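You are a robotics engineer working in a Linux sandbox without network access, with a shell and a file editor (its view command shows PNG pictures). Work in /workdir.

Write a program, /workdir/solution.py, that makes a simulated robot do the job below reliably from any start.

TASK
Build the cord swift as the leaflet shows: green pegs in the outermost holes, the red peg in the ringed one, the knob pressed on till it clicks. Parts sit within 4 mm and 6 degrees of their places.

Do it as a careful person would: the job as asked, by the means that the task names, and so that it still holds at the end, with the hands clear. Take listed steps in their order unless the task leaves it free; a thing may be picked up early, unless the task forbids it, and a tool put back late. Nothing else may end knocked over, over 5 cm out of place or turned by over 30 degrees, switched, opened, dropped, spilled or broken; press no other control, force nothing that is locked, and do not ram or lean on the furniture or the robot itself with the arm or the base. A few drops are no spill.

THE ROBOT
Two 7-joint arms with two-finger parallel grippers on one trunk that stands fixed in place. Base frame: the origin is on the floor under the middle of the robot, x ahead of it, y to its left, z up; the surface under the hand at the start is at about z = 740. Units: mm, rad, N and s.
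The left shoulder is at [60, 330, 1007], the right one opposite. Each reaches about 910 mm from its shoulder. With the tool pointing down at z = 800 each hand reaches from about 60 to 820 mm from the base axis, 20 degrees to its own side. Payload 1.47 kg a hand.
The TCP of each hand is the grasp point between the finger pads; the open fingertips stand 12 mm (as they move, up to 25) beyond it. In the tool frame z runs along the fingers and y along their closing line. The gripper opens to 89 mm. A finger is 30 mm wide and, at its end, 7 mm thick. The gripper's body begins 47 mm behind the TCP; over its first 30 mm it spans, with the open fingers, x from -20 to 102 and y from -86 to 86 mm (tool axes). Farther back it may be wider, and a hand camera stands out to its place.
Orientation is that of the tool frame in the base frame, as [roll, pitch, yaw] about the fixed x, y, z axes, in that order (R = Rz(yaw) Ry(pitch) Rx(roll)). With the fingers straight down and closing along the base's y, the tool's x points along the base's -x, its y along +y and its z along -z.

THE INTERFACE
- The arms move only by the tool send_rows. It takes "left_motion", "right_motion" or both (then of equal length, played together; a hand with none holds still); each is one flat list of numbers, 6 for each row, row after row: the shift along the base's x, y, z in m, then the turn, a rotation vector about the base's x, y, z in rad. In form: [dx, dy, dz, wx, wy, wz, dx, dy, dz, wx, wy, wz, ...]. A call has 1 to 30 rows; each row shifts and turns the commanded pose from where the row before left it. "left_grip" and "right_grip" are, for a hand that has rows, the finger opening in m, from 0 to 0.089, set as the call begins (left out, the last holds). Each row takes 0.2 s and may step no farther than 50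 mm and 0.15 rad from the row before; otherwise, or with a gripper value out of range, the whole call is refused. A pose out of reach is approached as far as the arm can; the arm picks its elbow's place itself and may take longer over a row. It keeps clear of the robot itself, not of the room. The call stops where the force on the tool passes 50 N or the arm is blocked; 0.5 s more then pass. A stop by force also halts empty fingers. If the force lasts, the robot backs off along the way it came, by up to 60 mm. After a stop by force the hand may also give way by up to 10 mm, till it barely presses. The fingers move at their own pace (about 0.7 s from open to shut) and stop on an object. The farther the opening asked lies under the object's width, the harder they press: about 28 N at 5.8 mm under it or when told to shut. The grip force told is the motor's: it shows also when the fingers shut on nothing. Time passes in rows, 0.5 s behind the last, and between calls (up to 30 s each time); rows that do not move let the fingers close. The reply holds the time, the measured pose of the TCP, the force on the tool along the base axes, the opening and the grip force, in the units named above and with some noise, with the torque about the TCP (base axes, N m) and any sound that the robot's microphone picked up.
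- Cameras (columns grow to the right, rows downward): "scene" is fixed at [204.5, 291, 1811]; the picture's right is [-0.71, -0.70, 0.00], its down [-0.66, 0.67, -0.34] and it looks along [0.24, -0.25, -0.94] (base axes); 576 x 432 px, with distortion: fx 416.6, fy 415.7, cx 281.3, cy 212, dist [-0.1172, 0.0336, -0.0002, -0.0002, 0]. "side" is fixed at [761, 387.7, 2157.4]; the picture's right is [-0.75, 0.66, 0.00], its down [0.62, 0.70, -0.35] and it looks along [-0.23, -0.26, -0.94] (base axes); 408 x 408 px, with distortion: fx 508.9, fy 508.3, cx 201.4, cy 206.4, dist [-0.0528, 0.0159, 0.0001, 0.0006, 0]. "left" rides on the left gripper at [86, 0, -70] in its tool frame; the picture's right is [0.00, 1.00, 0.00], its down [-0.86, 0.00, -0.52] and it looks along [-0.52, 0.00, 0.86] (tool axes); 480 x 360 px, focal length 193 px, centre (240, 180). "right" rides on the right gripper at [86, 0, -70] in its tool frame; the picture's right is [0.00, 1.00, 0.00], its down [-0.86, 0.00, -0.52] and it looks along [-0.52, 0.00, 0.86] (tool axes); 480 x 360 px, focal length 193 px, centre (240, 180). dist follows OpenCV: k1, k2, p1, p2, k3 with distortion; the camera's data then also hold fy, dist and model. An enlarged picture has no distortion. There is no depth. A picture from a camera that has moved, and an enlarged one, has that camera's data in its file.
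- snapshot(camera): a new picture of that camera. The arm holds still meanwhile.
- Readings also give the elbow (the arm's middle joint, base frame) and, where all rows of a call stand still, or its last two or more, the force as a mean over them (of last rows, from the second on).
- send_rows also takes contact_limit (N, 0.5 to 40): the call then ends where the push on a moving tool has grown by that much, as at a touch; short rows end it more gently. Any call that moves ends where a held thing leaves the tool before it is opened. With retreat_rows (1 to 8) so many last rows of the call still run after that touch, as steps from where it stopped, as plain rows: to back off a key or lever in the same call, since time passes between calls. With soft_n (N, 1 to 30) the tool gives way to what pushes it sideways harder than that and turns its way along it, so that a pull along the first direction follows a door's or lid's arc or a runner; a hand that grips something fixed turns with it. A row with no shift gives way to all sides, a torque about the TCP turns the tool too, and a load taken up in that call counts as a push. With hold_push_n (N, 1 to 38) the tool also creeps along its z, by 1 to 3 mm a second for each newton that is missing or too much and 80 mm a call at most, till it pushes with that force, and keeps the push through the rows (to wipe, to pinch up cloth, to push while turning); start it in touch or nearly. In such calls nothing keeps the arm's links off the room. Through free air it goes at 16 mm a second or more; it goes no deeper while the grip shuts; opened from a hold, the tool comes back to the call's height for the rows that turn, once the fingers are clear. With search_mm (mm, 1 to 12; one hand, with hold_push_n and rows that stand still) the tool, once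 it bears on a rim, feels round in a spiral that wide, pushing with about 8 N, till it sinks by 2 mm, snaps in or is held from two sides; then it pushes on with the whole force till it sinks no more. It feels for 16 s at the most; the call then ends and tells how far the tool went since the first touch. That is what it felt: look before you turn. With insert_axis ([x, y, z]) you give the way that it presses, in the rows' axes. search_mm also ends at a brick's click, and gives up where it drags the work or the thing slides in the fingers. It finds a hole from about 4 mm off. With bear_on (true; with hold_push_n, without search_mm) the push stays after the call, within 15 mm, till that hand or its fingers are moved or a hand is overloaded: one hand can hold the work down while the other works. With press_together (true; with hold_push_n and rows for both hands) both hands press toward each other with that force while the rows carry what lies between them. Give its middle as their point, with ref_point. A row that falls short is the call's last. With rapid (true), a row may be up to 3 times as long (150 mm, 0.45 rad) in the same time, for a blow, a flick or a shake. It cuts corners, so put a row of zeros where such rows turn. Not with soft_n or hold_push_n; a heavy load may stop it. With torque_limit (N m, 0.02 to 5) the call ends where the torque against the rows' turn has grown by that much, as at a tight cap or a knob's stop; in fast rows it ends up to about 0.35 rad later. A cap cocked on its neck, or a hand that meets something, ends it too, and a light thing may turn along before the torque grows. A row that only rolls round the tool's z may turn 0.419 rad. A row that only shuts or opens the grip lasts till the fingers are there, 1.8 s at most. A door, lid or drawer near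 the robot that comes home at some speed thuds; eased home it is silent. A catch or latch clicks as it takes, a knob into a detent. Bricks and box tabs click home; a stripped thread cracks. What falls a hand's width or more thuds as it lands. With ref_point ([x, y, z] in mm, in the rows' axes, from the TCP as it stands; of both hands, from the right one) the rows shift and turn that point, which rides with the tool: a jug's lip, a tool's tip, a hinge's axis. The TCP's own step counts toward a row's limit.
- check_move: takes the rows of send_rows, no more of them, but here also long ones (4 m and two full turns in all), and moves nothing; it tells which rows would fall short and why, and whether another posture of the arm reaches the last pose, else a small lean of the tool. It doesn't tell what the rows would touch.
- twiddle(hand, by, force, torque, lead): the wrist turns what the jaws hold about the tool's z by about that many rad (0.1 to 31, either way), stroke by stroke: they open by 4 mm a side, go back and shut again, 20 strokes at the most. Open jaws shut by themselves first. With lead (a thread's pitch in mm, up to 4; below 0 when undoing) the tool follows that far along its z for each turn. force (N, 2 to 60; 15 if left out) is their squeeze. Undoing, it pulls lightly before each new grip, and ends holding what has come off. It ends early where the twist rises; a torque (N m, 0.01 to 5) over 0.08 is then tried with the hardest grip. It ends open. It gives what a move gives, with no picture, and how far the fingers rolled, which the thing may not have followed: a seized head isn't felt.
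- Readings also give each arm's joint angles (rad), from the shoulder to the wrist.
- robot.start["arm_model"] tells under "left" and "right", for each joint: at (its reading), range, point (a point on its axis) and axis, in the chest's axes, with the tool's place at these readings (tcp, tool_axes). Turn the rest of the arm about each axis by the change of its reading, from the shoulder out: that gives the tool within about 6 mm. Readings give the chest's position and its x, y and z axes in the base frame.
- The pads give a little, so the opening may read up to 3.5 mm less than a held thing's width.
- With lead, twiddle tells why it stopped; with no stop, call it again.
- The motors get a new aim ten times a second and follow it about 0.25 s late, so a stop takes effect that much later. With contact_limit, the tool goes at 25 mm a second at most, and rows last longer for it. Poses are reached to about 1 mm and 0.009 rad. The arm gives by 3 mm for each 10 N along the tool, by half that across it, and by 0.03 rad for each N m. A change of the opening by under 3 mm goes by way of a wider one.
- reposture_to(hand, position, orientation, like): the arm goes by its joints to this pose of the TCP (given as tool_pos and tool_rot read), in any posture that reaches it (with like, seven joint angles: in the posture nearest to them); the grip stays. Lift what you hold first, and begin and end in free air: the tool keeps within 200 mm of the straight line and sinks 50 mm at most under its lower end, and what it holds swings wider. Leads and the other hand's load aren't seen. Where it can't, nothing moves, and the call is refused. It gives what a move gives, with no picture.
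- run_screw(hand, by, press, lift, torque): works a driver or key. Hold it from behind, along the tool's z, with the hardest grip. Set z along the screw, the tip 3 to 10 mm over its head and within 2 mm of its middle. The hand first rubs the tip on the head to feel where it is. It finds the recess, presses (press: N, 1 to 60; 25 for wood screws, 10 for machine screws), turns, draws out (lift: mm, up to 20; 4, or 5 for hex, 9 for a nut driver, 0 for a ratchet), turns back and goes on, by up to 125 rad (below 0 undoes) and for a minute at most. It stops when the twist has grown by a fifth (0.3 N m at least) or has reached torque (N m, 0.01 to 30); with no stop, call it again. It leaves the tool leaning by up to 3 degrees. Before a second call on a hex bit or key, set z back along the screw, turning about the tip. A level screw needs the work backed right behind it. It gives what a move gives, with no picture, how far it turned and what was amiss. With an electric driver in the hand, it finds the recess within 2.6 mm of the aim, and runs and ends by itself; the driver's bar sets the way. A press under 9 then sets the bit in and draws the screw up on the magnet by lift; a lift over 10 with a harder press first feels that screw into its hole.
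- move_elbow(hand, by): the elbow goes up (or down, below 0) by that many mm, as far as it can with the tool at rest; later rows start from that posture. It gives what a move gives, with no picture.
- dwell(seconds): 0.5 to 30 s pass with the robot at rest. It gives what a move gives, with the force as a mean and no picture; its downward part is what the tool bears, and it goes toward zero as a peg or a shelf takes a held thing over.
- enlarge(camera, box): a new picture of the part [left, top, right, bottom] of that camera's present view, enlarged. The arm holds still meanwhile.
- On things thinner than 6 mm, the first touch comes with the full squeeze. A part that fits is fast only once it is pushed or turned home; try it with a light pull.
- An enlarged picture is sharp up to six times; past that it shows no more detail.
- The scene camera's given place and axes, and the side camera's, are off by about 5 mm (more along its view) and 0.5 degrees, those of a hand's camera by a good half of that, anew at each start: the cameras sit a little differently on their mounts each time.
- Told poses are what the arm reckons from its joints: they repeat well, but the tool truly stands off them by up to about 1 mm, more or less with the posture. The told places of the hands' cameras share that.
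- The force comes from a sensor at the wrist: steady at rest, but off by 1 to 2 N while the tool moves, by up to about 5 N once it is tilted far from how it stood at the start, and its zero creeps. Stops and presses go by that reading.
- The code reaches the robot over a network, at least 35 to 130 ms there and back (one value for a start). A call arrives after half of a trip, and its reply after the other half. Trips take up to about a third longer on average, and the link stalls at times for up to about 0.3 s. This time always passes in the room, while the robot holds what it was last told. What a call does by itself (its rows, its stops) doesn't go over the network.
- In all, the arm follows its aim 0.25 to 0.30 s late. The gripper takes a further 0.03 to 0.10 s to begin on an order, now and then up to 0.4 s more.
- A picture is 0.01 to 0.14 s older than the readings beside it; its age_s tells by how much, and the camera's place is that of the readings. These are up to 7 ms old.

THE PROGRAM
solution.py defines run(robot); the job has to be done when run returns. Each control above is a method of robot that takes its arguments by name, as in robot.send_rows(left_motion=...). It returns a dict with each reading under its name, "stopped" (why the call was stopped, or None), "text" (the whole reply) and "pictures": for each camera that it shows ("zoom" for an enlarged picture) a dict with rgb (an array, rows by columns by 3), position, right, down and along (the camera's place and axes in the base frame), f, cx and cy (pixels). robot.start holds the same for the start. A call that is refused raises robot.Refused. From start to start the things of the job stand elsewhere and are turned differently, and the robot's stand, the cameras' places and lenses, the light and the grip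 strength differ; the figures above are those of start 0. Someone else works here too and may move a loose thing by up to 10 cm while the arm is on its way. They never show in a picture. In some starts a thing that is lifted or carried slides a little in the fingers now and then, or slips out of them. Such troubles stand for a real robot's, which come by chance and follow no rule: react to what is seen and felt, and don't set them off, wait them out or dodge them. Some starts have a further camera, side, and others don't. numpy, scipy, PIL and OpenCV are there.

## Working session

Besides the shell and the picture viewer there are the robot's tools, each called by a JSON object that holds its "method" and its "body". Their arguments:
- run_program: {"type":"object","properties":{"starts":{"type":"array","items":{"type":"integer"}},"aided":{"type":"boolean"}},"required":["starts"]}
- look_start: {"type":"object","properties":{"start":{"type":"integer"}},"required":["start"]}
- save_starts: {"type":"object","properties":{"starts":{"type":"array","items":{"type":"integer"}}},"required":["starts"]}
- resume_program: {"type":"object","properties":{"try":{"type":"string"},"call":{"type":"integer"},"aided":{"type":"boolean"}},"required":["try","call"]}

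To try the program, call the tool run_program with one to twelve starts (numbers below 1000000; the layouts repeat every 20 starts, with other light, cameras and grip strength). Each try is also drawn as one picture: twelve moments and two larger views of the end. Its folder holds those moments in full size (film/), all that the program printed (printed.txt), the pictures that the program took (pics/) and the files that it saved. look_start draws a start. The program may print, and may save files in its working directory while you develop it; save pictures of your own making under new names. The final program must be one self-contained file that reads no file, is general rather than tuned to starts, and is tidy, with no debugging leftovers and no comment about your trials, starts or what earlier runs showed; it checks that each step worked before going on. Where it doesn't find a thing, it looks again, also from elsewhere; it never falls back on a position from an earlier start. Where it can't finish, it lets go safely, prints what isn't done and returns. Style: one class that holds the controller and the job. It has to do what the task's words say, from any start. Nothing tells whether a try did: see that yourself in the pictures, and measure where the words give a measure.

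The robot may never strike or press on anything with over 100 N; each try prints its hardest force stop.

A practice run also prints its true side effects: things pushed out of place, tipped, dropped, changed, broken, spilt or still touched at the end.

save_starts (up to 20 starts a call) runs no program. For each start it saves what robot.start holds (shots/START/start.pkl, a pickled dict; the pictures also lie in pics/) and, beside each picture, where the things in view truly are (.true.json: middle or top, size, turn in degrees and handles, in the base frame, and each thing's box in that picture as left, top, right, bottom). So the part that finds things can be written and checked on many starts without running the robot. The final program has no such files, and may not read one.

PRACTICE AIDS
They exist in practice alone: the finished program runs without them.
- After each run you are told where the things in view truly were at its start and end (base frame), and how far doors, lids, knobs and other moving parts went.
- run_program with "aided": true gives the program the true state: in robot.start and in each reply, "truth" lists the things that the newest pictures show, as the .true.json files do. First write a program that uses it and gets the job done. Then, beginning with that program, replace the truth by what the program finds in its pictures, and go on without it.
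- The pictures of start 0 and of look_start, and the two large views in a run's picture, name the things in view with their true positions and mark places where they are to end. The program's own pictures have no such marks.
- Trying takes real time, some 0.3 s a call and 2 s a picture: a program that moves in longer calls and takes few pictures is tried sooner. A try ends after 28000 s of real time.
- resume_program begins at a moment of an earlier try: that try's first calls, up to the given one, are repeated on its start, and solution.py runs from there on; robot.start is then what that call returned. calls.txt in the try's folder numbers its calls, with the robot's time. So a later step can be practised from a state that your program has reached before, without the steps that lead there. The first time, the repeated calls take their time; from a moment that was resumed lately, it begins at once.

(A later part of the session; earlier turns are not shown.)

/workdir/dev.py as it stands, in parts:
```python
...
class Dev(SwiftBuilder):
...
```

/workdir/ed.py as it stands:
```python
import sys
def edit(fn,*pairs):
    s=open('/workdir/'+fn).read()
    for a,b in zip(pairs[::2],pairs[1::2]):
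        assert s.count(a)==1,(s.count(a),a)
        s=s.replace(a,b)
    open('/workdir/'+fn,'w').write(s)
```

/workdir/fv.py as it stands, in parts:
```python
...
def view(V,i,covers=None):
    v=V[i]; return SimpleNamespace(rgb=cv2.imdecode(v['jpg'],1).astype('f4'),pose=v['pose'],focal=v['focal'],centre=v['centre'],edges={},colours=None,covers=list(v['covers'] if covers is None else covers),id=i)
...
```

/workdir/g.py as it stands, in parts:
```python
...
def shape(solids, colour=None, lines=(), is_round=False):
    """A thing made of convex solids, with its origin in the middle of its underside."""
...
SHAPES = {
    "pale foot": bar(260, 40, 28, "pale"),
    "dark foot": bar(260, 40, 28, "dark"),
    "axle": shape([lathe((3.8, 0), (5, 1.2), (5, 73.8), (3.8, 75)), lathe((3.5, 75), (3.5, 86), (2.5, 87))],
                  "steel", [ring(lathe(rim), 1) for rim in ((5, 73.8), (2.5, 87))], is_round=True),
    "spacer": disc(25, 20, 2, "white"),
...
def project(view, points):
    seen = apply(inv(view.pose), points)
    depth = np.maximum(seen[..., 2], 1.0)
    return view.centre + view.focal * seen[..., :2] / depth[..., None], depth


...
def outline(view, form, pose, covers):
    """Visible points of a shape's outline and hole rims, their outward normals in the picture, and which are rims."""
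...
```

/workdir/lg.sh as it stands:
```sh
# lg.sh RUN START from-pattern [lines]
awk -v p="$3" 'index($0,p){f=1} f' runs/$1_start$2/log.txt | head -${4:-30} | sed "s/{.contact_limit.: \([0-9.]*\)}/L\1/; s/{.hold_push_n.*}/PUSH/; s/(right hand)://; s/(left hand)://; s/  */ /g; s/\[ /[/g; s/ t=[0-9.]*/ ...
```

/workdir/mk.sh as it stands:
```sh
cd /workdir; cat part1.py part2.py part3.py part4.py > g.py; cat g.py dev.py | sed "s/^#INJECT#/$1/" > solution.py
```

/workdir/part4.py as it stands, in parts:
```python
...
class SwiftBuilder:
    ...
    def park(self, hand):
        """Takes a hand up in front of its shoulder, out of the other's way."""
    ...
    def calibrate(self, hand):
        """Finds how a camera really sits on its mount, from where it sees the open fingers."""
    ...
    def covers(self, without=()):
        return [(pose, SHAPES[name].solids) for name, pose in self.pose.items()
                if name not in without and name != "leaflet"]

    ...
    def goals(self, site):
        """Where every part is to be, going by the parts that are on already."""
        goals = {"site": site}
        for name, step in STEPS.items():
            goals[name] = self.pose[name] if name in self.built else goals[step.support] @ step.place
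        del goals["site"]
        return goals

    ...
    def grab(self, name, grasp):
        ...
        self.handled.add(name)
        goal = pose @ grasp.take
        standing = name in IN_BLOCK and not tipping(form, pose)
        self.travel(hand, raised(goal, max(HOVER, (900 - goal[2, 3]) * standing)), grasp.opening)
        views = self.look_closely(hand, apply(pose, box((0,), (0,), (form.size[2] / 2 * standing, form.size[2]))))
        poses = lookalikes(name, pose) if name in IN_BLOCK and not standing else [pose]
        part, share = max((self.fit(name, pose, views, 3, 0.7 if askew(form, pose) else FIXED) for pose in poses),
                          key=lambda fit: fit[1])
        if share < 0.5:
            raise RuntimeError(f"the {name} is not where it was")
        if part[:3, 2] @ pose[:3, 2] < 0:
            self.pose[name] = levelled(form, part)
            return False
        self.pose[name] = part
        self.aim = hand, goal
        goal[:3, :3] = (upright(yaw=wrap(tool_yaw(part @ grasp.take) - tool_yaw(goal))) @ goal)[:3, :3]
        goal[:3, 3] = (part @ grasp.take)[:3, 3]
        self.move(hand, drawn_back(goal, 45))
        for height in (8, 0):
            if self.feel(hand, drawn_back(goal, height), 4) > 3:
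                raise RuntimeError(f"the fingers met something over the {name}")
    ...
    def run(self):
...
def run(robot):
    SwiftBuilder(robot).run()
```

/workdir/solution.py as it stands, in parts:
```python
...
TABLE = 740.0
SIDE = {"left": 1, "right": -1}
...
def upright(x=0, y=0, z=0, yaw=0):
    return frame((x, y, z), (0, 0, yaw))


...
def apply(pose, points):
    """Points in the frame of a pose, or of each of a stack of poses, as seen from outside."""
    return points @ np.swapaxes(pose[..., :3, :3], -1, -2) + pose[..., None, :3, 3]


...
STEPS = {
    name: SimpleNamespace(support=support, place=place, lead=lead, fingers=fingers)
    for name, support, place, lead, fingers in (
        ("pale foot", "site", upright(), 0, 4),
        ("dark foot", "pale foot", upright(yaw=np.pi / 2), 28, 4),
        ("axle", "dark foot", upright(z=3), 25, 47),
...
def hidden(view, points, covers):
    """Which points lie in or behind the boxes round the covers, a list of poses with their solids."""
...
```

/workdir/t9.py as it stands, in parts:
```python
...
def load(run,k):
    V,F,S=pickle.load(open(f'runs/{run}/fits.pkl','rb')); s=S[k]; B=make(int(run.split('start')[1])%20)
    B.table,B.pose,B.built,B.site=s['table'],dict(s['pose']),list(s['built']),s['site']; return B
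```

View /workdir/v/a.png

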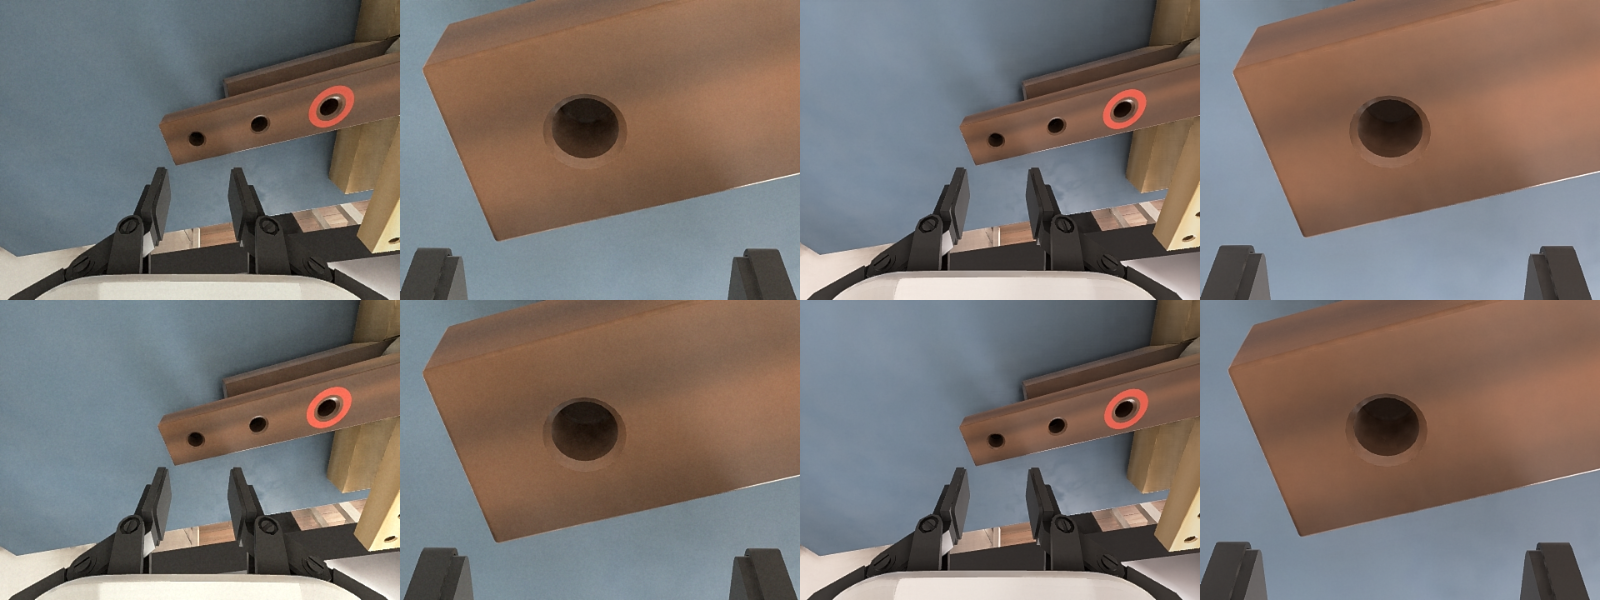

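```bash
cd /workdir; cat > /tmp/pl.py <<'EOF'
import sys,glob,os
d=f'/workdir/runs/{sys.argv[1]}/pics/'
n=sorted(os.path.basename(f)[:-4] for f in glob.glob(d+'*.png'))
print(' '.join(x.replace('_left','L').replace('_right','R').replace('_zoom','z') for x in n[:int(sys.argv[2])]))
EOF
python3 /tmp/pl.py 032_start1001 110; python3 /tmp/pl.py 032_start1008 70; python3 /tmp/pl.py 032_start1005 130; grep -v "send_rows$\|snapshot$\|enlarge$\|reposture_to$\|move_elbow$" runs/032_start1001/calls.txt | head
```

```text
000L 000R 000_scene 000_side 009z 010z 020z 021z 024L 027L 029L 031L 035R 037R 040R 042R 048R 049z 062R 063z 072R 073z 079R 080z 089R 090z 098R 099z 107L 108z 117L 118z 129L 130z 137R 138z 149R 150z 165R 166z 180R 181z 197R 198z 205R 206z 211L 213L 215L 217L 220R 223R 225R 227R 231L 232z 234L 235z 237L 238z 240L 241z 244R 245z 247R 248z 250R 251z 254R 255z 260R 261z 272R 273z 285R 286z 293L 294z 303L 304z 312L 313z 320L 321z 332L 333z 341L 342z 349R 350z 361R 362z 369R 370z 376R 377z 388R 389z 396R 397z 404L 405z 415L 416z 428R 429z 438R 439z 452R 453z
000L 000R 000_scene 000_side 009z 010z 020z 021z 025L 027L 029L 032L 035R 038R 040R 042R 049R 050z 062R 063z 072R 073z 078L 080L 082L 084L 088R 090R 092R 094R 099L 100z 102L 103z 105L 106z 108L 109z 113R 114z 116R 117z 119R 120z 122R 123z 129L 130z 138L 139z 147L 148z 151L 152z 161L 162z 174L 175z 182R 183z 194R 195z 207R 208z 215L 216z 224L 225z 233L 234z
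000L 000R 000_scene 000_side 009z 010z 023z 024z 027L 030L 032L 034L 038R 040R 043R 045R 053L 054z 064L 065z 073L 074z 078L 079z 090L 091z 100L 101z 108R 109z 120R 121z 129R 130z 137L 138z 149L 150z 158L 159z 167L 168z 178L 179z 187L 188z 194R 195z 205R 206z 214R 215z 217R 218z 227R 228z 240R 241z 250L 251z 260L 262L 265L 267L 270R 272R 274R 276R 280L 281z 283L 284z 286L 287z 289L 290z 293R 294z 296R 297z 299R 300z 302R 303z 310R 311z 320R 321z 333R 334z 344R 345z 359R 360z 364R 365z 375R 376z 389R 390z 395R 396z 407R 408z 420R 421z 425R 426z 435R 436z 448R 449z 452R 453z 465R 466z 478R 479z 484L 486L 488L 490L 493R 495R 497R 499R 502L 503z 505L 506z
```

```bash
cd /workdir; cat > mont.py <<'EOF'
# mont.py RUN_startN n1 n2 ... : montage of the program's pictures
import sys,glob,cv2,numpy as np
d=f'/workdir/runs/{sys.argv[1]}/pics/'
ims=[]
for n in sys.argv[2:]:
    f=glob.glob(d+f'{int(n):03d}_*.png')[0]; im=cv2.resize(cv2.imread(f),(400,300)); cv2.putText(im,n,(5,20),0,.7,(255,255,255),2); ims.append(im)
while len(ims)%4: ims.append(ims[0]*0)
cv2.imwrite('/workdir/v/a.png',np.vstack([np.hstack(ims[i:i+4]) for i in range(0,len(ims),4)]))
EOF
python3 mont.py 032_start1001 137 138 149 150 165 166 180 181 197 198 205 206; cp v/a.png v/b.png; python3 mont.py 032_start1008 49 50 62 63 72 73 99 100; cp v/a.png v/c.png;  python3 mont.py 032_start1005 240 241 250 251 280 281 310 311
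```

```text
(no output)
```

View /workdir/v/b.png

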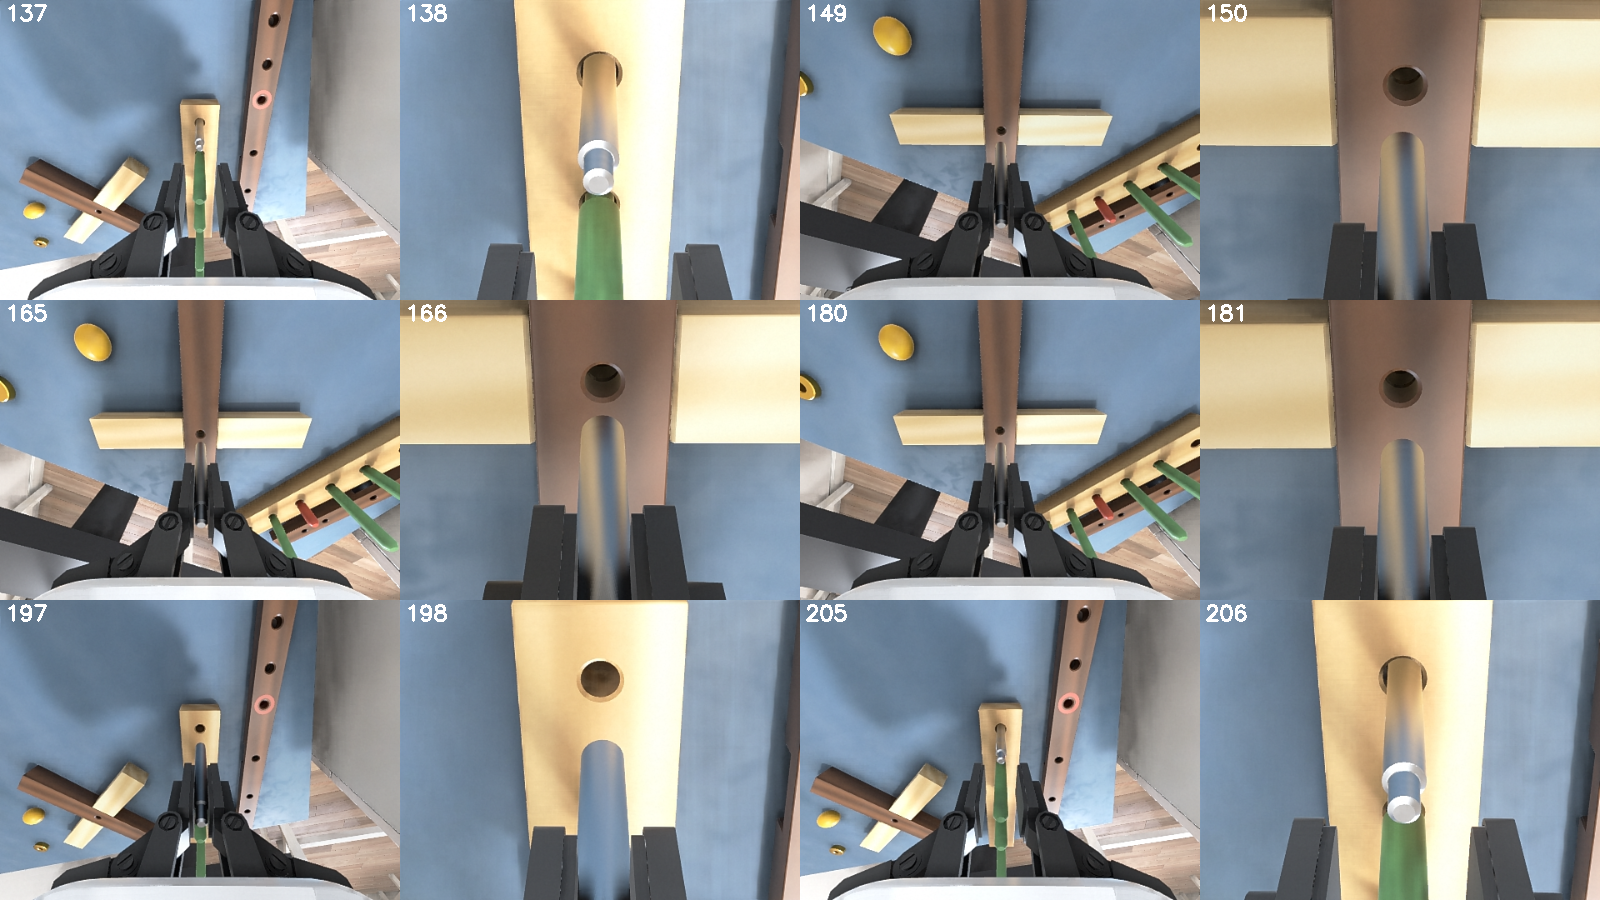

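View /workdir/v/c.png

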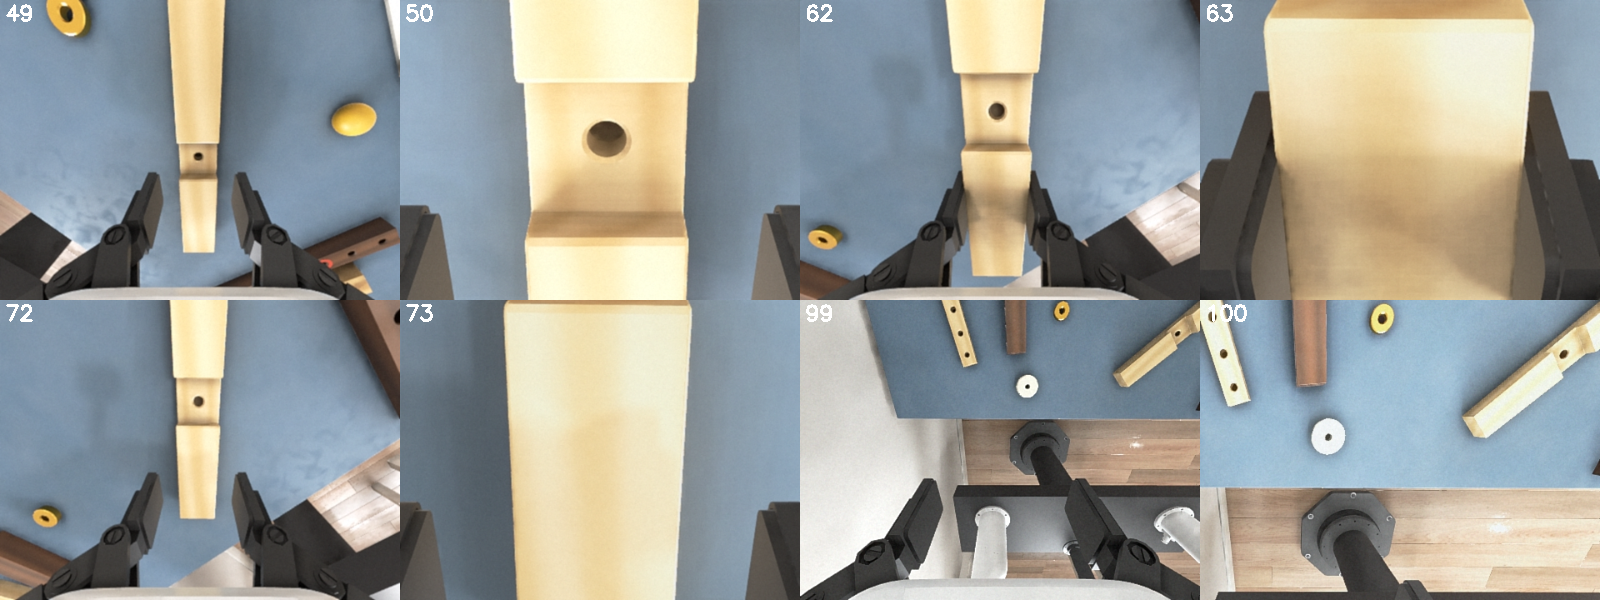

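View /workdir/v/a.png

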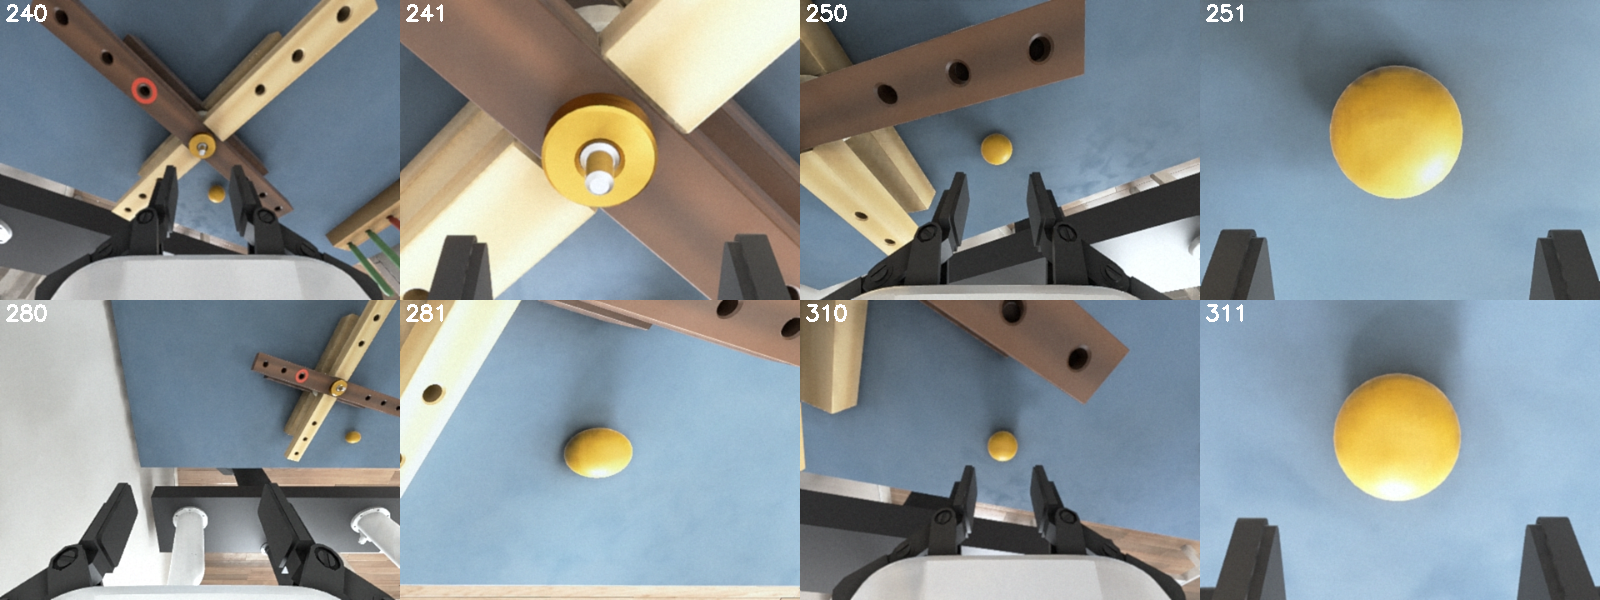

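```bash
cd /workdir; cat rs.py; python3 - <<'EOF'
import json,cv2,numpy as np,glob
d='runs/032_start1005/pics/'
for n in (251,281,311):
    f=glob.glob(d+f'{n:03d}_zoom.png')[0]; j=json.load(open(f[:-4]+'.json')); im=cv2.imread(f).astype(float)
    m=(im[...,2]>1.7*im[...,0])&(im[...,1]>1.45*im[...,0])&(im[...,1]>0.68*im[...,2])
    m=cv2.morphologyEx(m.astype('u1'),cv2.MORPH_CLOSE,np.ones((15,15)))
    k,l,st,c=cv2.connectedComponentsWithStats(m); i=1+np.argmin(np.hypot(*(c[1:]-np.array(im.shape[1::-1])/2).T)+1e4*(st[1:,4]<500))
    u,v=st[i,0]+st[i,2]/2,st[i,1]+st[i,3]/2
    r=np.array(j['along'])+(u-j['cx'])/j['f']*np.array(j['right'])+(v-j['cy'])/j['f']*np.array(j['down']); p=np.array(j['position'])
    print(n,(p+r*(751-p[2])/r[2]).round())
EOF
```

```text
# rs.py RUN_startN SNAPINDEX : builds a resume harness with the state of that snapshot
import sys,pickle,base64,subprocess,types
import numpy as np
subprocess.run(['sh','mk.sh']+sys.argv[3:4])
V,F,S=pickle.load(open(f'runs/{sys.argv[1]}/fits.pkl','rb'))
if sys.argv[2]=='?':
    for i,s in enumerate(S): print(i,s['tag'],s['call'],len(s['built']))
    sys.exit()
s=S[int(sys.argv[2])]
st=dict(table=(s['table'].pose.tolist(),list(map(float,s['table'].size))),pose={k:v.tolist() for k,v in s['pose'].items()},built=s['built'],site=None if s['site'] is None else s['site'].tolist())
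open('solution.py','a').write(f'''
STATE={st!r}
_init=Dev.__init__
def init(s,robot):
    _init(s,robot); s.table=SimpleNamespace(pose=np.array(STATE['table'][0]),size=np.array(STATE['table'][1]))
    s.pose={{k:np.array(v) for k,v in STATE['pose'].items()}}; s.built=list(STATE['built']); s.site=STATE['site'] and np.array(STATE['site'])
    s.clicked='knob' in s.built; s.handled={{{s['tag']!r}}}
    for h in SIDE: s.park(h)
    for h in SIDE: s.calibrate(h); s.park(h)
Dev.__init__=init
''')
print(s['tag'],s['call'],s['built'])
251 [413. -76. 751.]
281 [ 386. -123.  751.]
311 [ 392. -127.  751.]
```

```bash
cd /workdir; python3 - <<'EOF'
from ed import edit
edit('part4.py',
'''        if share < 0.5:
            raise RuntimeError(f"the {name} is not where it was")
''','''        if share < 0.5:
            if standing or hidden(views[0], apply(pose, form.skin), self.covers([name])).mean() < 0.5:
                raise RuntimeError(f"the {name} is not where it was")
            part = pose  # another thing hides it from here, so the survey has to do
''')
EOF
cat > rm.py <<'EOF'
# rm.py x y yaw_of_pale_foot yaw_of_pale_arm yaw_of_dark_arm nbuilt part : resume harness with a hand-made state
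import sys,subprocess
subprocess.run(['sh','mk.sh'])
x,y,a,b,c,n=map(float,sys.argv[1:7])
open('solution.py','a').write(f'''
_init=Dev.__init__
def init(s,robot):
    _init(s,robot); s.site=upright({x},{y},TABLE,np.radians({a})); G=s.goals(s.site)
    G['pale arm']=upright({x},{y},788,np.radians({b})); G['dark arm']=upright({x},{y},788,np.radians({c}))
    s.built=list(STEPS)[:{int(n)}]; s.pose={{k:G[k] for k in s.built}}; s.handled={{{sys.argv[7]!r}}}
    for h in SIDE: s.park(h)
    for h in SIDE: s.calibrate(h); s.park(h)
Dev.__init__=init
''')
EOF
python3 rm.py 518.5 -38.5 180 0 90 7 knob; sed -n 325,345p runs/032_start1009/calls.txt
```

```text
325 519.3 s enlarge
326 521.0 s send_rows
327 521.1 s snapshot
328 521.2 s enlarge
329 522.6 s send_rows
330 522.8 s snapshot
331 522.9 s enlarge
332 524.5 s send_rows
333 524.6 s snapshot
334 524.7 s enlarge
335 526.3 s reposture_to
336 528.3 s send_rows
337 528.4 s snapshot
338 528.5 s enlarge
339 530.0 s send_rows
340 530.1 s snapshot
341 530.2 s enlarge
342 531.4 s send_rows
343 531.6 s snapshot
344 531.7 s enlarge
345 533.1 s send_rows
```

{"method": "resume_program", "body": {"try": "032_start1009", "call": 335, "aided": true}}

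```text
start 1009: the program ran to its end; ended at 888 s after 288 calls; force stops 0; side effects: none; picture: runs/033_start1009/film.png
truly, at the start (base frame, mm): pale swift foot middle [570.0, -126.0, 754.0], turned -162.0 degrees; dark swift foot middle [652.0, 261.0, 754.0], turned -6.0 degrees; white spacer middle [634.0, 48.0, 750.0], turned -66.0 degrees; pale swift arm middle [525.0, 393.0, 750.0], turned -15.0 degrees; dark swift arm middle [580.0, -233.0, 750.0], turned 3.0 degrees; long green peg middle [462.0, -310.0, 803.0], turned -108.0 degrees; long green peg middle [508.0, -325.0, 803.0], turned -108.0 degrees; long green peg middle [599.0, -355.0, 803.0], turned -108.0 degrees; long green peg middle [644.0, -370.0, 803.0], turned -108.0 degrees; short red peg middle [553.0, -340.0, 778.0], turned -108.0 degrees; brass collar middle [561.0, 89.0, 745.0], turned -77.0 degrees; steel axle middle [690.0, -385.0, 792.0], turned -108.0 degrees; yellow ball knob middle [418.0, 60.0, 754.0], turned 80.0 degrees; peg block middle [576.0, -347.0, 754.0], turned -18.0 degrees
truly, at the end (base frame, mm): pale swift foot middle [518.0, -38.0, 754.0], turned 180.0 degrees; dark swift foot middle [518.0, -38.0, 754.0], turned -90.0 degrees; white spacer middle [519.0, -39.0, 778.0], turned -34.0 degrees; pale swift arm middle [518.0, -40.0, 798.0], turned -1.0 degrees; dark swift arm middle [518.0, -40.0, 798.0], turned 89.0 degrees; long green peg middle [678.0, -42.0, 849.0], turned -29.0 degrees; long green peg middle [358.0, -37.0, 849.0], turned -59.0 degrees; long green peg middle [520.0, 120.0, 849.0], turned -46.0 degrees; long green peg middle [517.0, -200.0, 849.0], turned -102.0 degrees; short red peg middle [519.0, 40.0, 824.0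], turned -102.0 degrees; brass collar middle [519.0, -40.0, 813.0], turned -65.0 degrees; steel axle middle [519.0, -39.0, 787.0], turned -57.0 degrees; yellow ball knob middle [519.0, -41.0, 833.0], turned 25.0 degrees
The swift is built.
```

```bash
cd /workdir; sh lg.sh 033 1009 "SEARCH" 32 150; sh mk.sh
```

```text
SEARCH knob #28 snap 0
 fit#8 knob q=0.83 d=[-0. -0. 1.3] r=[-0. 0. 0.] mid=[487.4 127.4 752.3] yaw=0.0 lean=0
 hunt [491.0, 125.0, 753.0] 95 0.53
 hunt [491.0, 127.0, 754.0] 98 0.6
 presence knob 0.94 829
 truth yellow ball knob [489.0, 127.0, 754.0] 20.0 0 [740.0, 767.0]
 FOUND knob [488.44 127.71 752.41] [0. 0. 1.] 0
 missing []
TAKE knob #54 l p=[370. 314.6 1220.4] F=[0.3 -0.2 0. ] w88.9 cost 14.8 tilt -0.00 yaw -0.26 open 45.0 at [-7. 2. 27.]
 truth yellow ball knob [489.0, 127.0, 754.0] 20.0 0 [740.0, 767.0]
 fit#9 knob q=0.00 d=[-0. -0. 0.] r=[-0. -0. -0.] mid=[488.4 127.7 752.4] yaw=0.0 lean=0
 #64 l p=[481.9 128.5 768.5] F=[0.2 -0.1 0.1] w31.2 e=[0.8 -0.6 0. ] 
LEAVE knob #64 ('dark arm', 11)
 truth yellow ball knob [519.0, -39.0, 874.0] 34.0 0 [860.0, 887.0]
 fit#10 knob q=0.90 d=[0.6 0.5 0.1] r=[-0. 0.2 0. ] mid=[519.9 -38.9 872.5] yaw=15.4 lean=0
 fit#11 knob q=0.90 d=[-0. 0. -1.9] r=[-0. 0.6 -0. ] mid=[519.9 -38.9 872.5] yaw=15.4 lean=1
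 fit#12 knob q=0.90 d=[-0.1 0. -6.9] r=[-0. 0.6 -0. ] mid=[519.8 -38.9 872.4] yaw=15.4 lean=1
 fit#13 knob q=0.58 d=[-3. -0.2 -8.9] r=[0. -1.8 -0. ] mid=[516.4 -38.8 867.1] yaw=15.4 lean=1
 fit#14 knob q=0.64 d=[-6.5 -0.1 -9.1] r=[0. -4.3 -0. ] mid=[511.7 -38.9 860.1] yaw=15.4 lean=4
 fit#15 other q=0.71 d=[-0. -0.7 0. ] r=[0. 0. -2.2] mid=[519.5 -38.8 798. ] yaw=88.2 lean=0
 fit#16 dark arm q=0.71 d=[-0.2 0. 0. ] r=[0. 0. 0.] mid=[519.5 -38.9 798. ] yaw=88.2 lean=0
 #70 l p=[512.5 -38.9 869.5] F=[0. -0.1 0. ] w30.8 L3.5 e=[-0.03 -0.74 -0.7 ] 
 TEXT 73 ['heard: snap']
 #73 l p=[513.3 -38.1 845.2] F=[-0.9 0.9 3.2] w30.8 L3.5 e=[0.77 0.06 1. ] 
 knob pressed True True [0.77 0.06 -2. ]
TAKE green peg 1 #75 r p=[370. -315.6 1220.5] F=[0. 0.5 -0.4] w88.9 cost 1.3 tilt 0.15 yaw -0.32 open 27.0 at [-1. 0. 107.]
 truth long green peg [462.0, -310.0, 803.0] -108.0 0 [748.0, 858.0]
 fit#17 green peg 1 q=0.90 d=[-0. 1.2 -0. ] r=[-0.1 0.8 -26.3] mid=[462.1 -308.9 803. ] yaw=-44.6 lean=1
 #85 r p=[462.8 -308.8 854.8] F=[0.2 0.4 0.3] w14.1 e=[0. 0. 0.] 
LEAVE green peg 1 #85 ('pale arm', 14)
 truth long green peg [678.0, -45.0, 903.0] -29.0 1 [848.0, 958.0]
 fit#18 green peg 1 q=0.97 d=[0.3 -0.5 0. ] r=[-0.1 -0.7 0. ] mid=[678.3 -44.6 903.4] yaw=28.3 lean=1
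```

{"method": "run_program", "body": {"starts": [1001], "aided": true}}

```text
start 1001: the program ran to its end; ended at 806 s after 576 calls; force stops 0; side effects: none; picture: runs/034_start1001/film.png
truly, at the start (base frame, mm): pale swift foot middle [706.0, -16.0, 754.0], turned -176.0 degrees; dark swift foot middle [598.0, 224.0, 754.0], turned 6.0 degrees; white spacer middle [746.0, 125.0, 750.0], turned 178.0 degrees; pale swift arm middle [720.0, 392.0, 750.0], turned -22.0 degrees; dark swift arm middle [655.0, -146.0, 750.0], turned -10.0 degrees; long green peg middle [484.0, -255.0, 803.0], turned -107.0 degrees; long green peg middle [530.0, -269.0, 803.0], turned -107.0 degrees; long green peg middle [622.0, -298.0, 803.0], turned -107.0 degrees; long green peg middle [668.0, -312.0, 803.0], turned -107.0 degrees; short red peg middle [576.0, -283.0, 778.0], turned -107.0 degrees; brass collar middle [522.0, 146.0, 745.0], turned -67.0 degrees; steel axle middle [714.0, -326.0, 792.0], turned -107.0 degrees; yellow ball knob middle [627.0, 53.0, 754.0], turned -49.0 degrees; peg block middle [599.0, -291.0, 754.0], turned -17.0 degrees
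truly, at the end (base frame, mm): pale swift foot middle [600.0, -89.0, 754.0], turned 120.0 degrees; dark swift foot middle [600.0, -89.0, 754.0], turned 30.0 degrees; white spacer middle [600.0, -90.0, 778.0], turned 134.0 degrees; pale swift arm middle [600.0, -90.0, 798.0], turned -58.0 degrees; dark swift arm middle [600.0, -90.0, 798.0], turned 32.0 degrees; long green peg middle [685.0, -226.0, 849.0], turned -100.0 degrees; long green peg middle [515.0, 45.0, 849.0], turned -71.0 degrees; long green peg middle [736.0, -5.0, 849.0], turned -47.0 degrees; long green peg middle [465.0, -175.0, 849.0], turned -124.0 degrees; short red peg middle [668.0, -48.0, 824.0], turned -3.0 degrees; brass collar middle [600.0, -90.0, 813.0], turned -168.0 degrees; steel axle middle [600.0, -90.0, 787.0], turned -140.0 degrees; yellow ball knob middle [600.0, -91.0, 833.0], turned -93.0 degrees
Trouble: the axle does not go into its place
The swift is built.
```

```bash
cd /workdir; sh lg.sh 034 1001 "TAKE axle" 62 170 | grep -v "TEXT"
```

```text
TAKE axle #109 r p=[370.3 -315.3 1220.2] F=[-0.3 0. -0.6] w52.8 cost 0.9 tilt -0.00 yaw -0.30 open 23.0 at [0. 0. 72.]
 truth steel axle [714.0, -326.0, 792.0] -107.0 0 [748.0, 835.0]
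 fit#40 axle q=0.89 d=[-1.3 0.8 -0.1] r=[-0. 0.7 -13.1] mid=[712.1 -326.7 791.4] yaw=-30.6 lean=1
 #120 r p=[712.4 -326.7 820.3] F=[0.1 0. 0.4] w10.0 e=[0.4 0.1 1. ] 
LEAVE axle #120 ('dark foot', 25)
 truth steel axle [598.0, -86.0, 851.0] -46.0 0 [807.0, 895.0]
 fit#41 axle q=0.73 d=[-3.3 -0.3 -4.1] r=[0.2 -1.5 0. ] mid=[595.4 -88.6 856.5] yaw=30.1 lean=1
 fit#42 axle q=0.72 d=[-1.5 0.1 -5.4] r=[0.1 0.4 -0. ] mid=[594.2 -89.3 859.8] yaw=30.1 lean=1
 fit#43 axle q=0.72 d=[-0.7 0. -2.4] r=[0.1 -0.6 0. ] mid=[594.7 -89. 851.9] yaw=30.1 lean=2
 fit#44 axle q=0.65 d=[-0.5 0. -4.9] r=[0.2 -2.9 0. ] mid=[594. -89.3 847.6] yaw=30.1 lean=4
 fit#45 axle q=0.65 d=[-0.1 -0.1 -4. ] r=[-0.1 -1.6 -0. ] mid=[594.6 -88.9 839.6] yaw=30.1 lean=3
 fit#46 axle q=0.66 d=[-0.1 -0. -5.5] r=[0.1 -3.5 0. ] mid=[593.3 -89.7 834.3] yaw=30.1 lean=5
 fit#47 axle q=0.50 d=[-2.3 -0.2 -6. ] r=[0.2 -4.2 0. ] mid=[590.5 -91. 827.9] yaw=30.1 lean=6
 fit#48 other q=0.88 d=[0.2 -0.2 -0. ] r=[0. -0. -0.2] mid=[598.1 -88. 754. ] yaw=29.9 lean=0
 fit#49 dark foot q=0.93 d=[-0.9 -0. -0. ] r=[0. -0. -0.1] mid=[597.3 -88.5 754. ] yaw=29.8 lean=0
 #128 r p=[599.2 -87.1 846.6] F=[-0.2 -0.2 -0.9] w10.0 L3.5 e=[-0.84 0.13 -1.81] 
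 #130 r p=[599.8 -87.9 840.5] F=[0. -0.1 -0.3] w10.0 L3.5 e=[-0.24 -0.67 2.59] STOP row 2 
 #131 r p=[599.9 -87.9 840.5] F=[0.1 -0.2 -0.4] w10.0 L3.5 e=[-0.14 -0.67 32.09] STOP row 2 
 #132 r p=[600.7 -87. 840.4] F=[-0.7 -0.3 3.5] w10.0 PUSH e=[0.8 0.9 -0.1] 
 #133 r p=[600.6 -87. 840.5] F=[-0.5 -0.2 -0.1] w10.0 L3.5 e=[0.56 0.23 32.09] STOP row 2 
 #134 r p=[600.8 -87.5 840.4] F=[-0.3 -0.3 3.3] w10.0 PUSH e=[0.2 -0.5 -0.1] 
 #135 r p=[600.7 -87.5 840.4] F=[-0.5 -0.4 0.2] w10.0 L3.5 e=[0.66 -0.27 31.99] STOP row 3 
 truth steel axle [602.0, -85.0, 848.0] -47.0 1 [804.0, 892.0]
 fit#50 axle q=0.42 d=[-2.5 -0. -3.3] r=[0.1 -2.1 0. ] mid=[595. -89.3 854.2] yaw=29.5 lean=2
 fit#51 axle q=0.53 d=[-1.6 -0.7 0.6] r=[0. -8.7 0. ] mid=[592.3 -90.1 852.6] yaw=29.4 lean=11
 fit#52 axle q=0.58 d=[-1.5 -0.1 -2.9] r=[-0. -1.1 -0. ] mid=[590.7 -90.9 848.6] yaw=29.4 lean=12
 fit#53 axle q=0.61 d=[-2.5 -0. -2.7] r=[-0.1 1.9 -0. ] mid=[589.3 -91.7 837. ] yaw=29.4 lean=10
 fit#54 axle q=0.59 d=[-3.2 -0.1 -2. ] r=[-0. 1.3 0. ] mid=[587.3 -92.8 817.7] yaw=29.4 lean=9
 fit#55 axle q=0.58 d=[-3.5 -0.1 -4.7] r=[-0. 0.4 -0. ] mid=[586.6 -93.2 813.6] yaw=29.4 lean=9
 fit#56 axle q=0.60 d=[-1.2 -0.5 0.3] r=[-0.2 -0.3 -0. ] mid=[587.9 -92.3 801.8] yaw=29.4 lean=10
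 fit#57 other q=0.92 d=[-0. -0.1 -0. ] r=[0. -0. 0.] mid=[597.4 -88.6 754. ] yaw=29.8 lean=0
 fit#58 dark foot q=0.91 d=[-0. 0. -0.] r=[0. -0. -0.] mid=[597.3 -88.6 754. ] yaw=29.8 lean=0
 #140 r p=[601.9 -87.1 865.2] F=[-0.3 -0.2 -0.9] w10.0 L3.5 e=[-0.33 -0.23 1.61] 
 #143 r p=[602.2 -86.4 839.7] F=[-0.1 -0.5 0.1] w10.0 L3.5 e=[-0.03 0.47 16.11] STOP row 5 
 #144 r p=[603.3 -86.9 839.3] F=[0.3 0.4 2.1] w10.0 PUSH e=[1.1 -0.5 -0.4] 
 #145 r p=[603.1 -87. 839.3] F=[-0.5 -0.1 0.3] w10.0 L3.5 e=[0.87 -0.13 15.71] STOP row 2 
 #146 r p=[603.8 -87. 839.2] F=[0.7 -0.3 2.9] w10.0 PUSH e=[0.7 0. -0.1] 
 #147 r p=[603.7 -87. 839.3] F=[-0.5 -0.1 0.5] w10.0 L3.5 e=[1.47 -0.13 15.71] STOP row 2 
 truth steel axle [609.0, -83.0, 864.0] -47.0 11 [820.0, 908.0]
 fit#59 axle q=0.63 d=[0.4 0.4 -0.8] r=[0. 1.4 -0. ] mid=[598.5 -88.6 852. ] yaw=29.6 lean=2
 fit#60 axle q=0.64 d=[1.1 0.3 -0.3] r=[-0.2 10.7 0. ] mid=[604.2 -85.9 849.5] yaw=29.7 lean=12
 fit#61 axle q=0.59 d=[0.2 0.1 -1. ] r=[-0. 4. -0.] mid=[600.7 -87.5 845.6] yaw=29.6 lean=6
 fit#62 axle q=0.61 d=[0.4 0.1 -1.1] r=[0. 3.4 -0. ] mid=[601. -87.4 838.8] yaw=29.6 lean=5
 fit#63 axle q=0.61 d=[2.3 -0.4 -1. ] r=[-0.4 3.8 0.1] mid=[603.2 -86. 831.6] yaw=29.6 lean=6
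 fit#64 axle q=0.50 d=[1.1 0.2 -1.1] r=[0.2 2.8 -0. ] mid=[601.9 -86.9 824.9] yaw=29.6 lean=5
 fit#65 axle q=0.52 d=[0.1 0.1 -1.9] r=[0.2 2.1 -0. ] mid=[600.6 -87.5 818.7] yaw=29.6 lean=4
 fit#66 other q=0.87 d=[0.1 0.1 -0. ] r=[0. 0. 0.1] mid=[597.3 -88.4 754. ] yaw=29.8 lean=0
 fit#67 dark foot q=0.71 d=[-0.4 -0.1 -0. ] r=[0. 0. 0.1] mid=[597. -88.7 754. ] yaw=29.9 lean=0
 #154 r p=[601.6 -87.6 863.5] F=[-0.3 0. -0.9] w10.0 L3.5 e=[-0.06 -0.98 0.66] 
 #157 r p=[601.7 -86.3 839.7] F=[0. 0. -0.4] w10.0 L3.5 e=[0.04 0.32 16.86] STOP row 6 
 #158 r p=[602.6 -85.9 839.7] F=[0. 0.2 3. ] w10.0 PUSH e=[0.9 0.4 0. ] 
 #159 r p=[602.7 -85.9 839.8] F=[0. -0.2 0.3] w10.0 L3.5 e=[1.04 0.72 16.96] STOP row 2 
 #160 r p=[603.6 -86.2 839.8] F=[0.5 -0.9 3.6] w10.0 PUSH e=[0.9 -0.3 0. ] 
 #161 r p=[603.4 -86.1 839.9] F=[-0.1 -0.1 0.2] w10.0 L3.5 e=[1.74 0.52 17.06] STOP row 3 
TROUBLE RuntimeError('the axle does not go into its place') #162
LEAVE axle #162 ()
 truth steel axle [722.0, -332.0, 863.0] -107.0 9 [818.0, 907.0]
 fit#68 axle q=0.85 d=[9.9 0.4 0.1] r=[-0.1 3.3 -0. ] mid=[721.3 -332.5 850.6] yaw=-30.5 lean=2
 fit#69 axle q=0.83 d=[1. -0. -3.5] r=[-0. -0.4 -0. ] mid=[722. -332.9 852. ] yaw=-30.5 lean=2
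 fit#70 axle q=0.84 d=[0.9 -0.1 -6.6] r=[-0.1 -0.8 -0. ] mid=[721.7 -332.7 850.1] yaw=-30.5 lean=2
 fit#71 axle q=0.66 d=[1.6 0. -5. ] r=[0. -1.3 -0. ] mid=[721.9 -332.9 841.5] yaw=-30.5 lean=1
 fit#72 axle q=0.58 d=[1.9 0. -6.1] r=[0.1 -2.6 -0. ] mid=[721.1 -332.4 835.5] yaw=-30.5 lean=0
```

```bash
cd /workdir; cat fv.py; grep -n "truth dark swift foot" runs/034_start1001/log.txt | head -5; python3 fv.py 034_start1001 41 49
```

```text
# view fits: python fv.py RUN idx...
import sys,pickle,glob,numpy as np,cv2
from types import SimpleNamespace
import g as G, off
def load(run):
    d=glob.glob(f'runs/{run}')[0] if not run.startswith('runs') else run
    return pickle.load(open(d+'/fits.pkl','rb'))
def view(V,i,covers=None):
    v=V[i]; return SimpleNamespace(rgb=cv2.imdecode(v['jpg'],1).astype('f4'),pose=v['pose'],focal=v['focal'],centre=v['centre'],edges={},colours=None,covers=list(v['covers'] if covers is None else covers),id=i)
if __name__=='__main__':
    V,F,S=load(sys.argv[1]); T=[]
    for k in map(int,sys.argv[2:]):
        f=F[k]
        for i,c in f['views'][:6 if len(sys.argv)==3 else 2]:
            v=view(V,i,c); im=off.draw(G,v,[(f['form'] or G.SHAPES[f['name']],f['out'],f['covers'])],k=2)
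            cv2.putText(im,f"{k} {f['name']} {f['share']:.2f}",(5,25),0,.8,(0,255,255),2); T.append(cv2.resize(im,(480,360),interpolation=cv2.INTER_AREA))
    off.sheet(T,min(len(T),4 if len(T)>6 else 2 if len(T)<5 else 3))
50:    truth dark swift foot [598.0, 224.0, 754.0] 6.0 0 [740.0, 768.0]
54:    truth dark swift foot [597.0, -91.0, 813.0] 30.0 0 [799.0, 827.0]
66:    truth dark swift foot [598.0, -88.0, 754.0] 30.0 0 [740.0, 768.0]
```

```bash
cd /workdir; cat off.py; cat > ax.py <<'EOF'
import sys,pickle,numpy as np,cv2, fv, g as G
V,F,S=fv.load(sys.argv[1]); T=[]
for k in map(int,sys.argv[2:]):
    f=F[k]; i,c=f['views'][1]; v=fv.view(V,i,c); form=G.SHAPES[f['name']]
    im=cv2.resize(v.rgb,None,fx=2,fy=2,interpolation=cv2.INTER_CUBIC).clip(0,255).astype('u1')[...,::-1].copy(); raw=im.copy()
    for P,col in ((f['pose'],(0,255,0)),(f['out'],(0,0,255))):
        pts,nr,rim=G.outline(v,form,P,f['covers'])
        for u in G.project(v,pts)[0]: cv2.circle(im,tuple(np.rint(u*2+.5).astype(int)),2,col,-1)
    w=im.shape[1]; T+= [raw[:,w//2-200:w//2+200],im[:,w//2-200:w//2+200]]
cv2.imwrite('v/a.png',np.hstack(T))
EOF
python3 ax.py 034_start1001 41 50
```

```text
# offline helpers: load survey views with calibration
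import pickle,glob,sys,numpy as np,cv2
from types import SimpleNamespace
from scipy.spatial.transform import Rotation
from lay import things
def told(p):
    T=np.eye(4); R=np.c_[p['right'],p['down'],p['along']]; T[:3,:3]=Rotation.from_matrix(R).as_matrix(); T[:3,3]=p['position']; return T
def tool(st,h):
    T=np.eye(4);T[:3,3]=st[h+'_tool_pos']; T[:3,:3]=Rotation.from_euler('xyz',st[h+'_tool_rot']).as_matrix(); return T
def mkview(G,e,fix=np.eye(4)):
    p=e['pic']; T=tool(e['state'],e['hand'])
    return SimpleNamespace(rgb=p['rgb'].astype('f4'),pose=told(p)@fix,focal=p['f'],centre=np.array([p['cx'],p['cy']])-.5,edges={},colours=None,covers=[(T,G.gripper_solids(e['state'][e['hand']+'_width']))],tool=T)
def calib(G,E):
    V=[mkview(G,e) for e in E]; T=V[0].tool
    for v in V: v.covers=[]
    B=T@G.frame((86,0,-70))@G.frame(turn=(0,-.8,0))@G.frame((0,0,100))
    Q=T
    for sg in ([4,4,5,1e-4,1e-4,1e-4],[1,1,1,.005,.005,.005]):
        Q,q=G.fit_outline(G.open_fingers(),Q,B,sg,V,[(T,[G.box((-20,20),(s*36,s*64),(-60,-20)) for s in(1,-1)])])
    C=V[0].pose
    return G.inv(C)@T@G.inv(Q)@C,q
def logs(s): return pickle.load(open((glob.glob(f'runs/008_start{s}/log.pkl')+glob.glob(f'runs/010_start{s}/log.pkl'))[0],'rb'))
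def survey(G,s):
    L=logs(s)
    try: F=pickle.load(open(f'v/fix{s}.pkl','rb'))
    except Exception:
        F={}
        for h in('left','right'):
            F[h],q=calib(G,[e for e in L if e['hand']==h and e['tag'][0]=='f']); print(s,h,round(q,2),F[h][:3,3].round(1))
        pickle.dump(F,open(f'v/fix{s}.pkl','wb'))
    return [mkview(G,e,F[e['hand']]) for e in L if e['tag'][0]=='s']
NAMES={'pale swift foot':'pale foot','dark swift foot':'dark foot','pale swift arm':'pale arm','dark swift arm':'dark arm','white spacer':'spacer','brass collar':'collar','steel axle':'axle','yellow ball knob':'knob','short red peg':'red peg','peg block':'block','cord swift leaflet':'leaflet'}
def truth(G,s):
    out={};k=0
    for t in sorted(things(s),key=lambda t:t.get('centre',[0])[0]):
        if t['name']=='long green peg': k+=1; n=f'green peg {k}'
        elif t['name'] in NAMES: n=NAMES[t['name']]
        else: continue
        out[n]=G.upright(*t['centre'][:2],t['foot_top_z'][0],np.radians(t['yaw']+(90 if n=='leaflet' else 0)))
    return out
def draw(G,view,items,k=2,gamma=.7,covers=[]):
    im=cv2.resize((255*(view.rgb[:,:,::-1]/255)**gamma).astype('u1'),None,fx=k,fy=k,interpolation=cv2.INTER_CUBIC)
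    for form,pose,*c in items:
        P,n,rim=G.outline(view,form,pose,c[0] if c else covers)
        for u in G.project(view,P)[0]:
            cv2.circle(im,tuple(np.round(((u+.5)*k-.5)*8).astype(int)),7,(255,0,255),-1,cv2.LINE_AA,3)
    return im
def sheet(t,n,fn='v/a.png',size=None):
    if size: t=[cv2.resize(x,size,interpolation=cv2.INTER_AREA) for x in t]
    t=list(t)+[np.zeros_like(t[0])]*(-len(t)%n)
    cv2.imwrite(fn,np.vstack([np.hstack(t[i:i+n]) for i in range(0,len(t),n)]))
```

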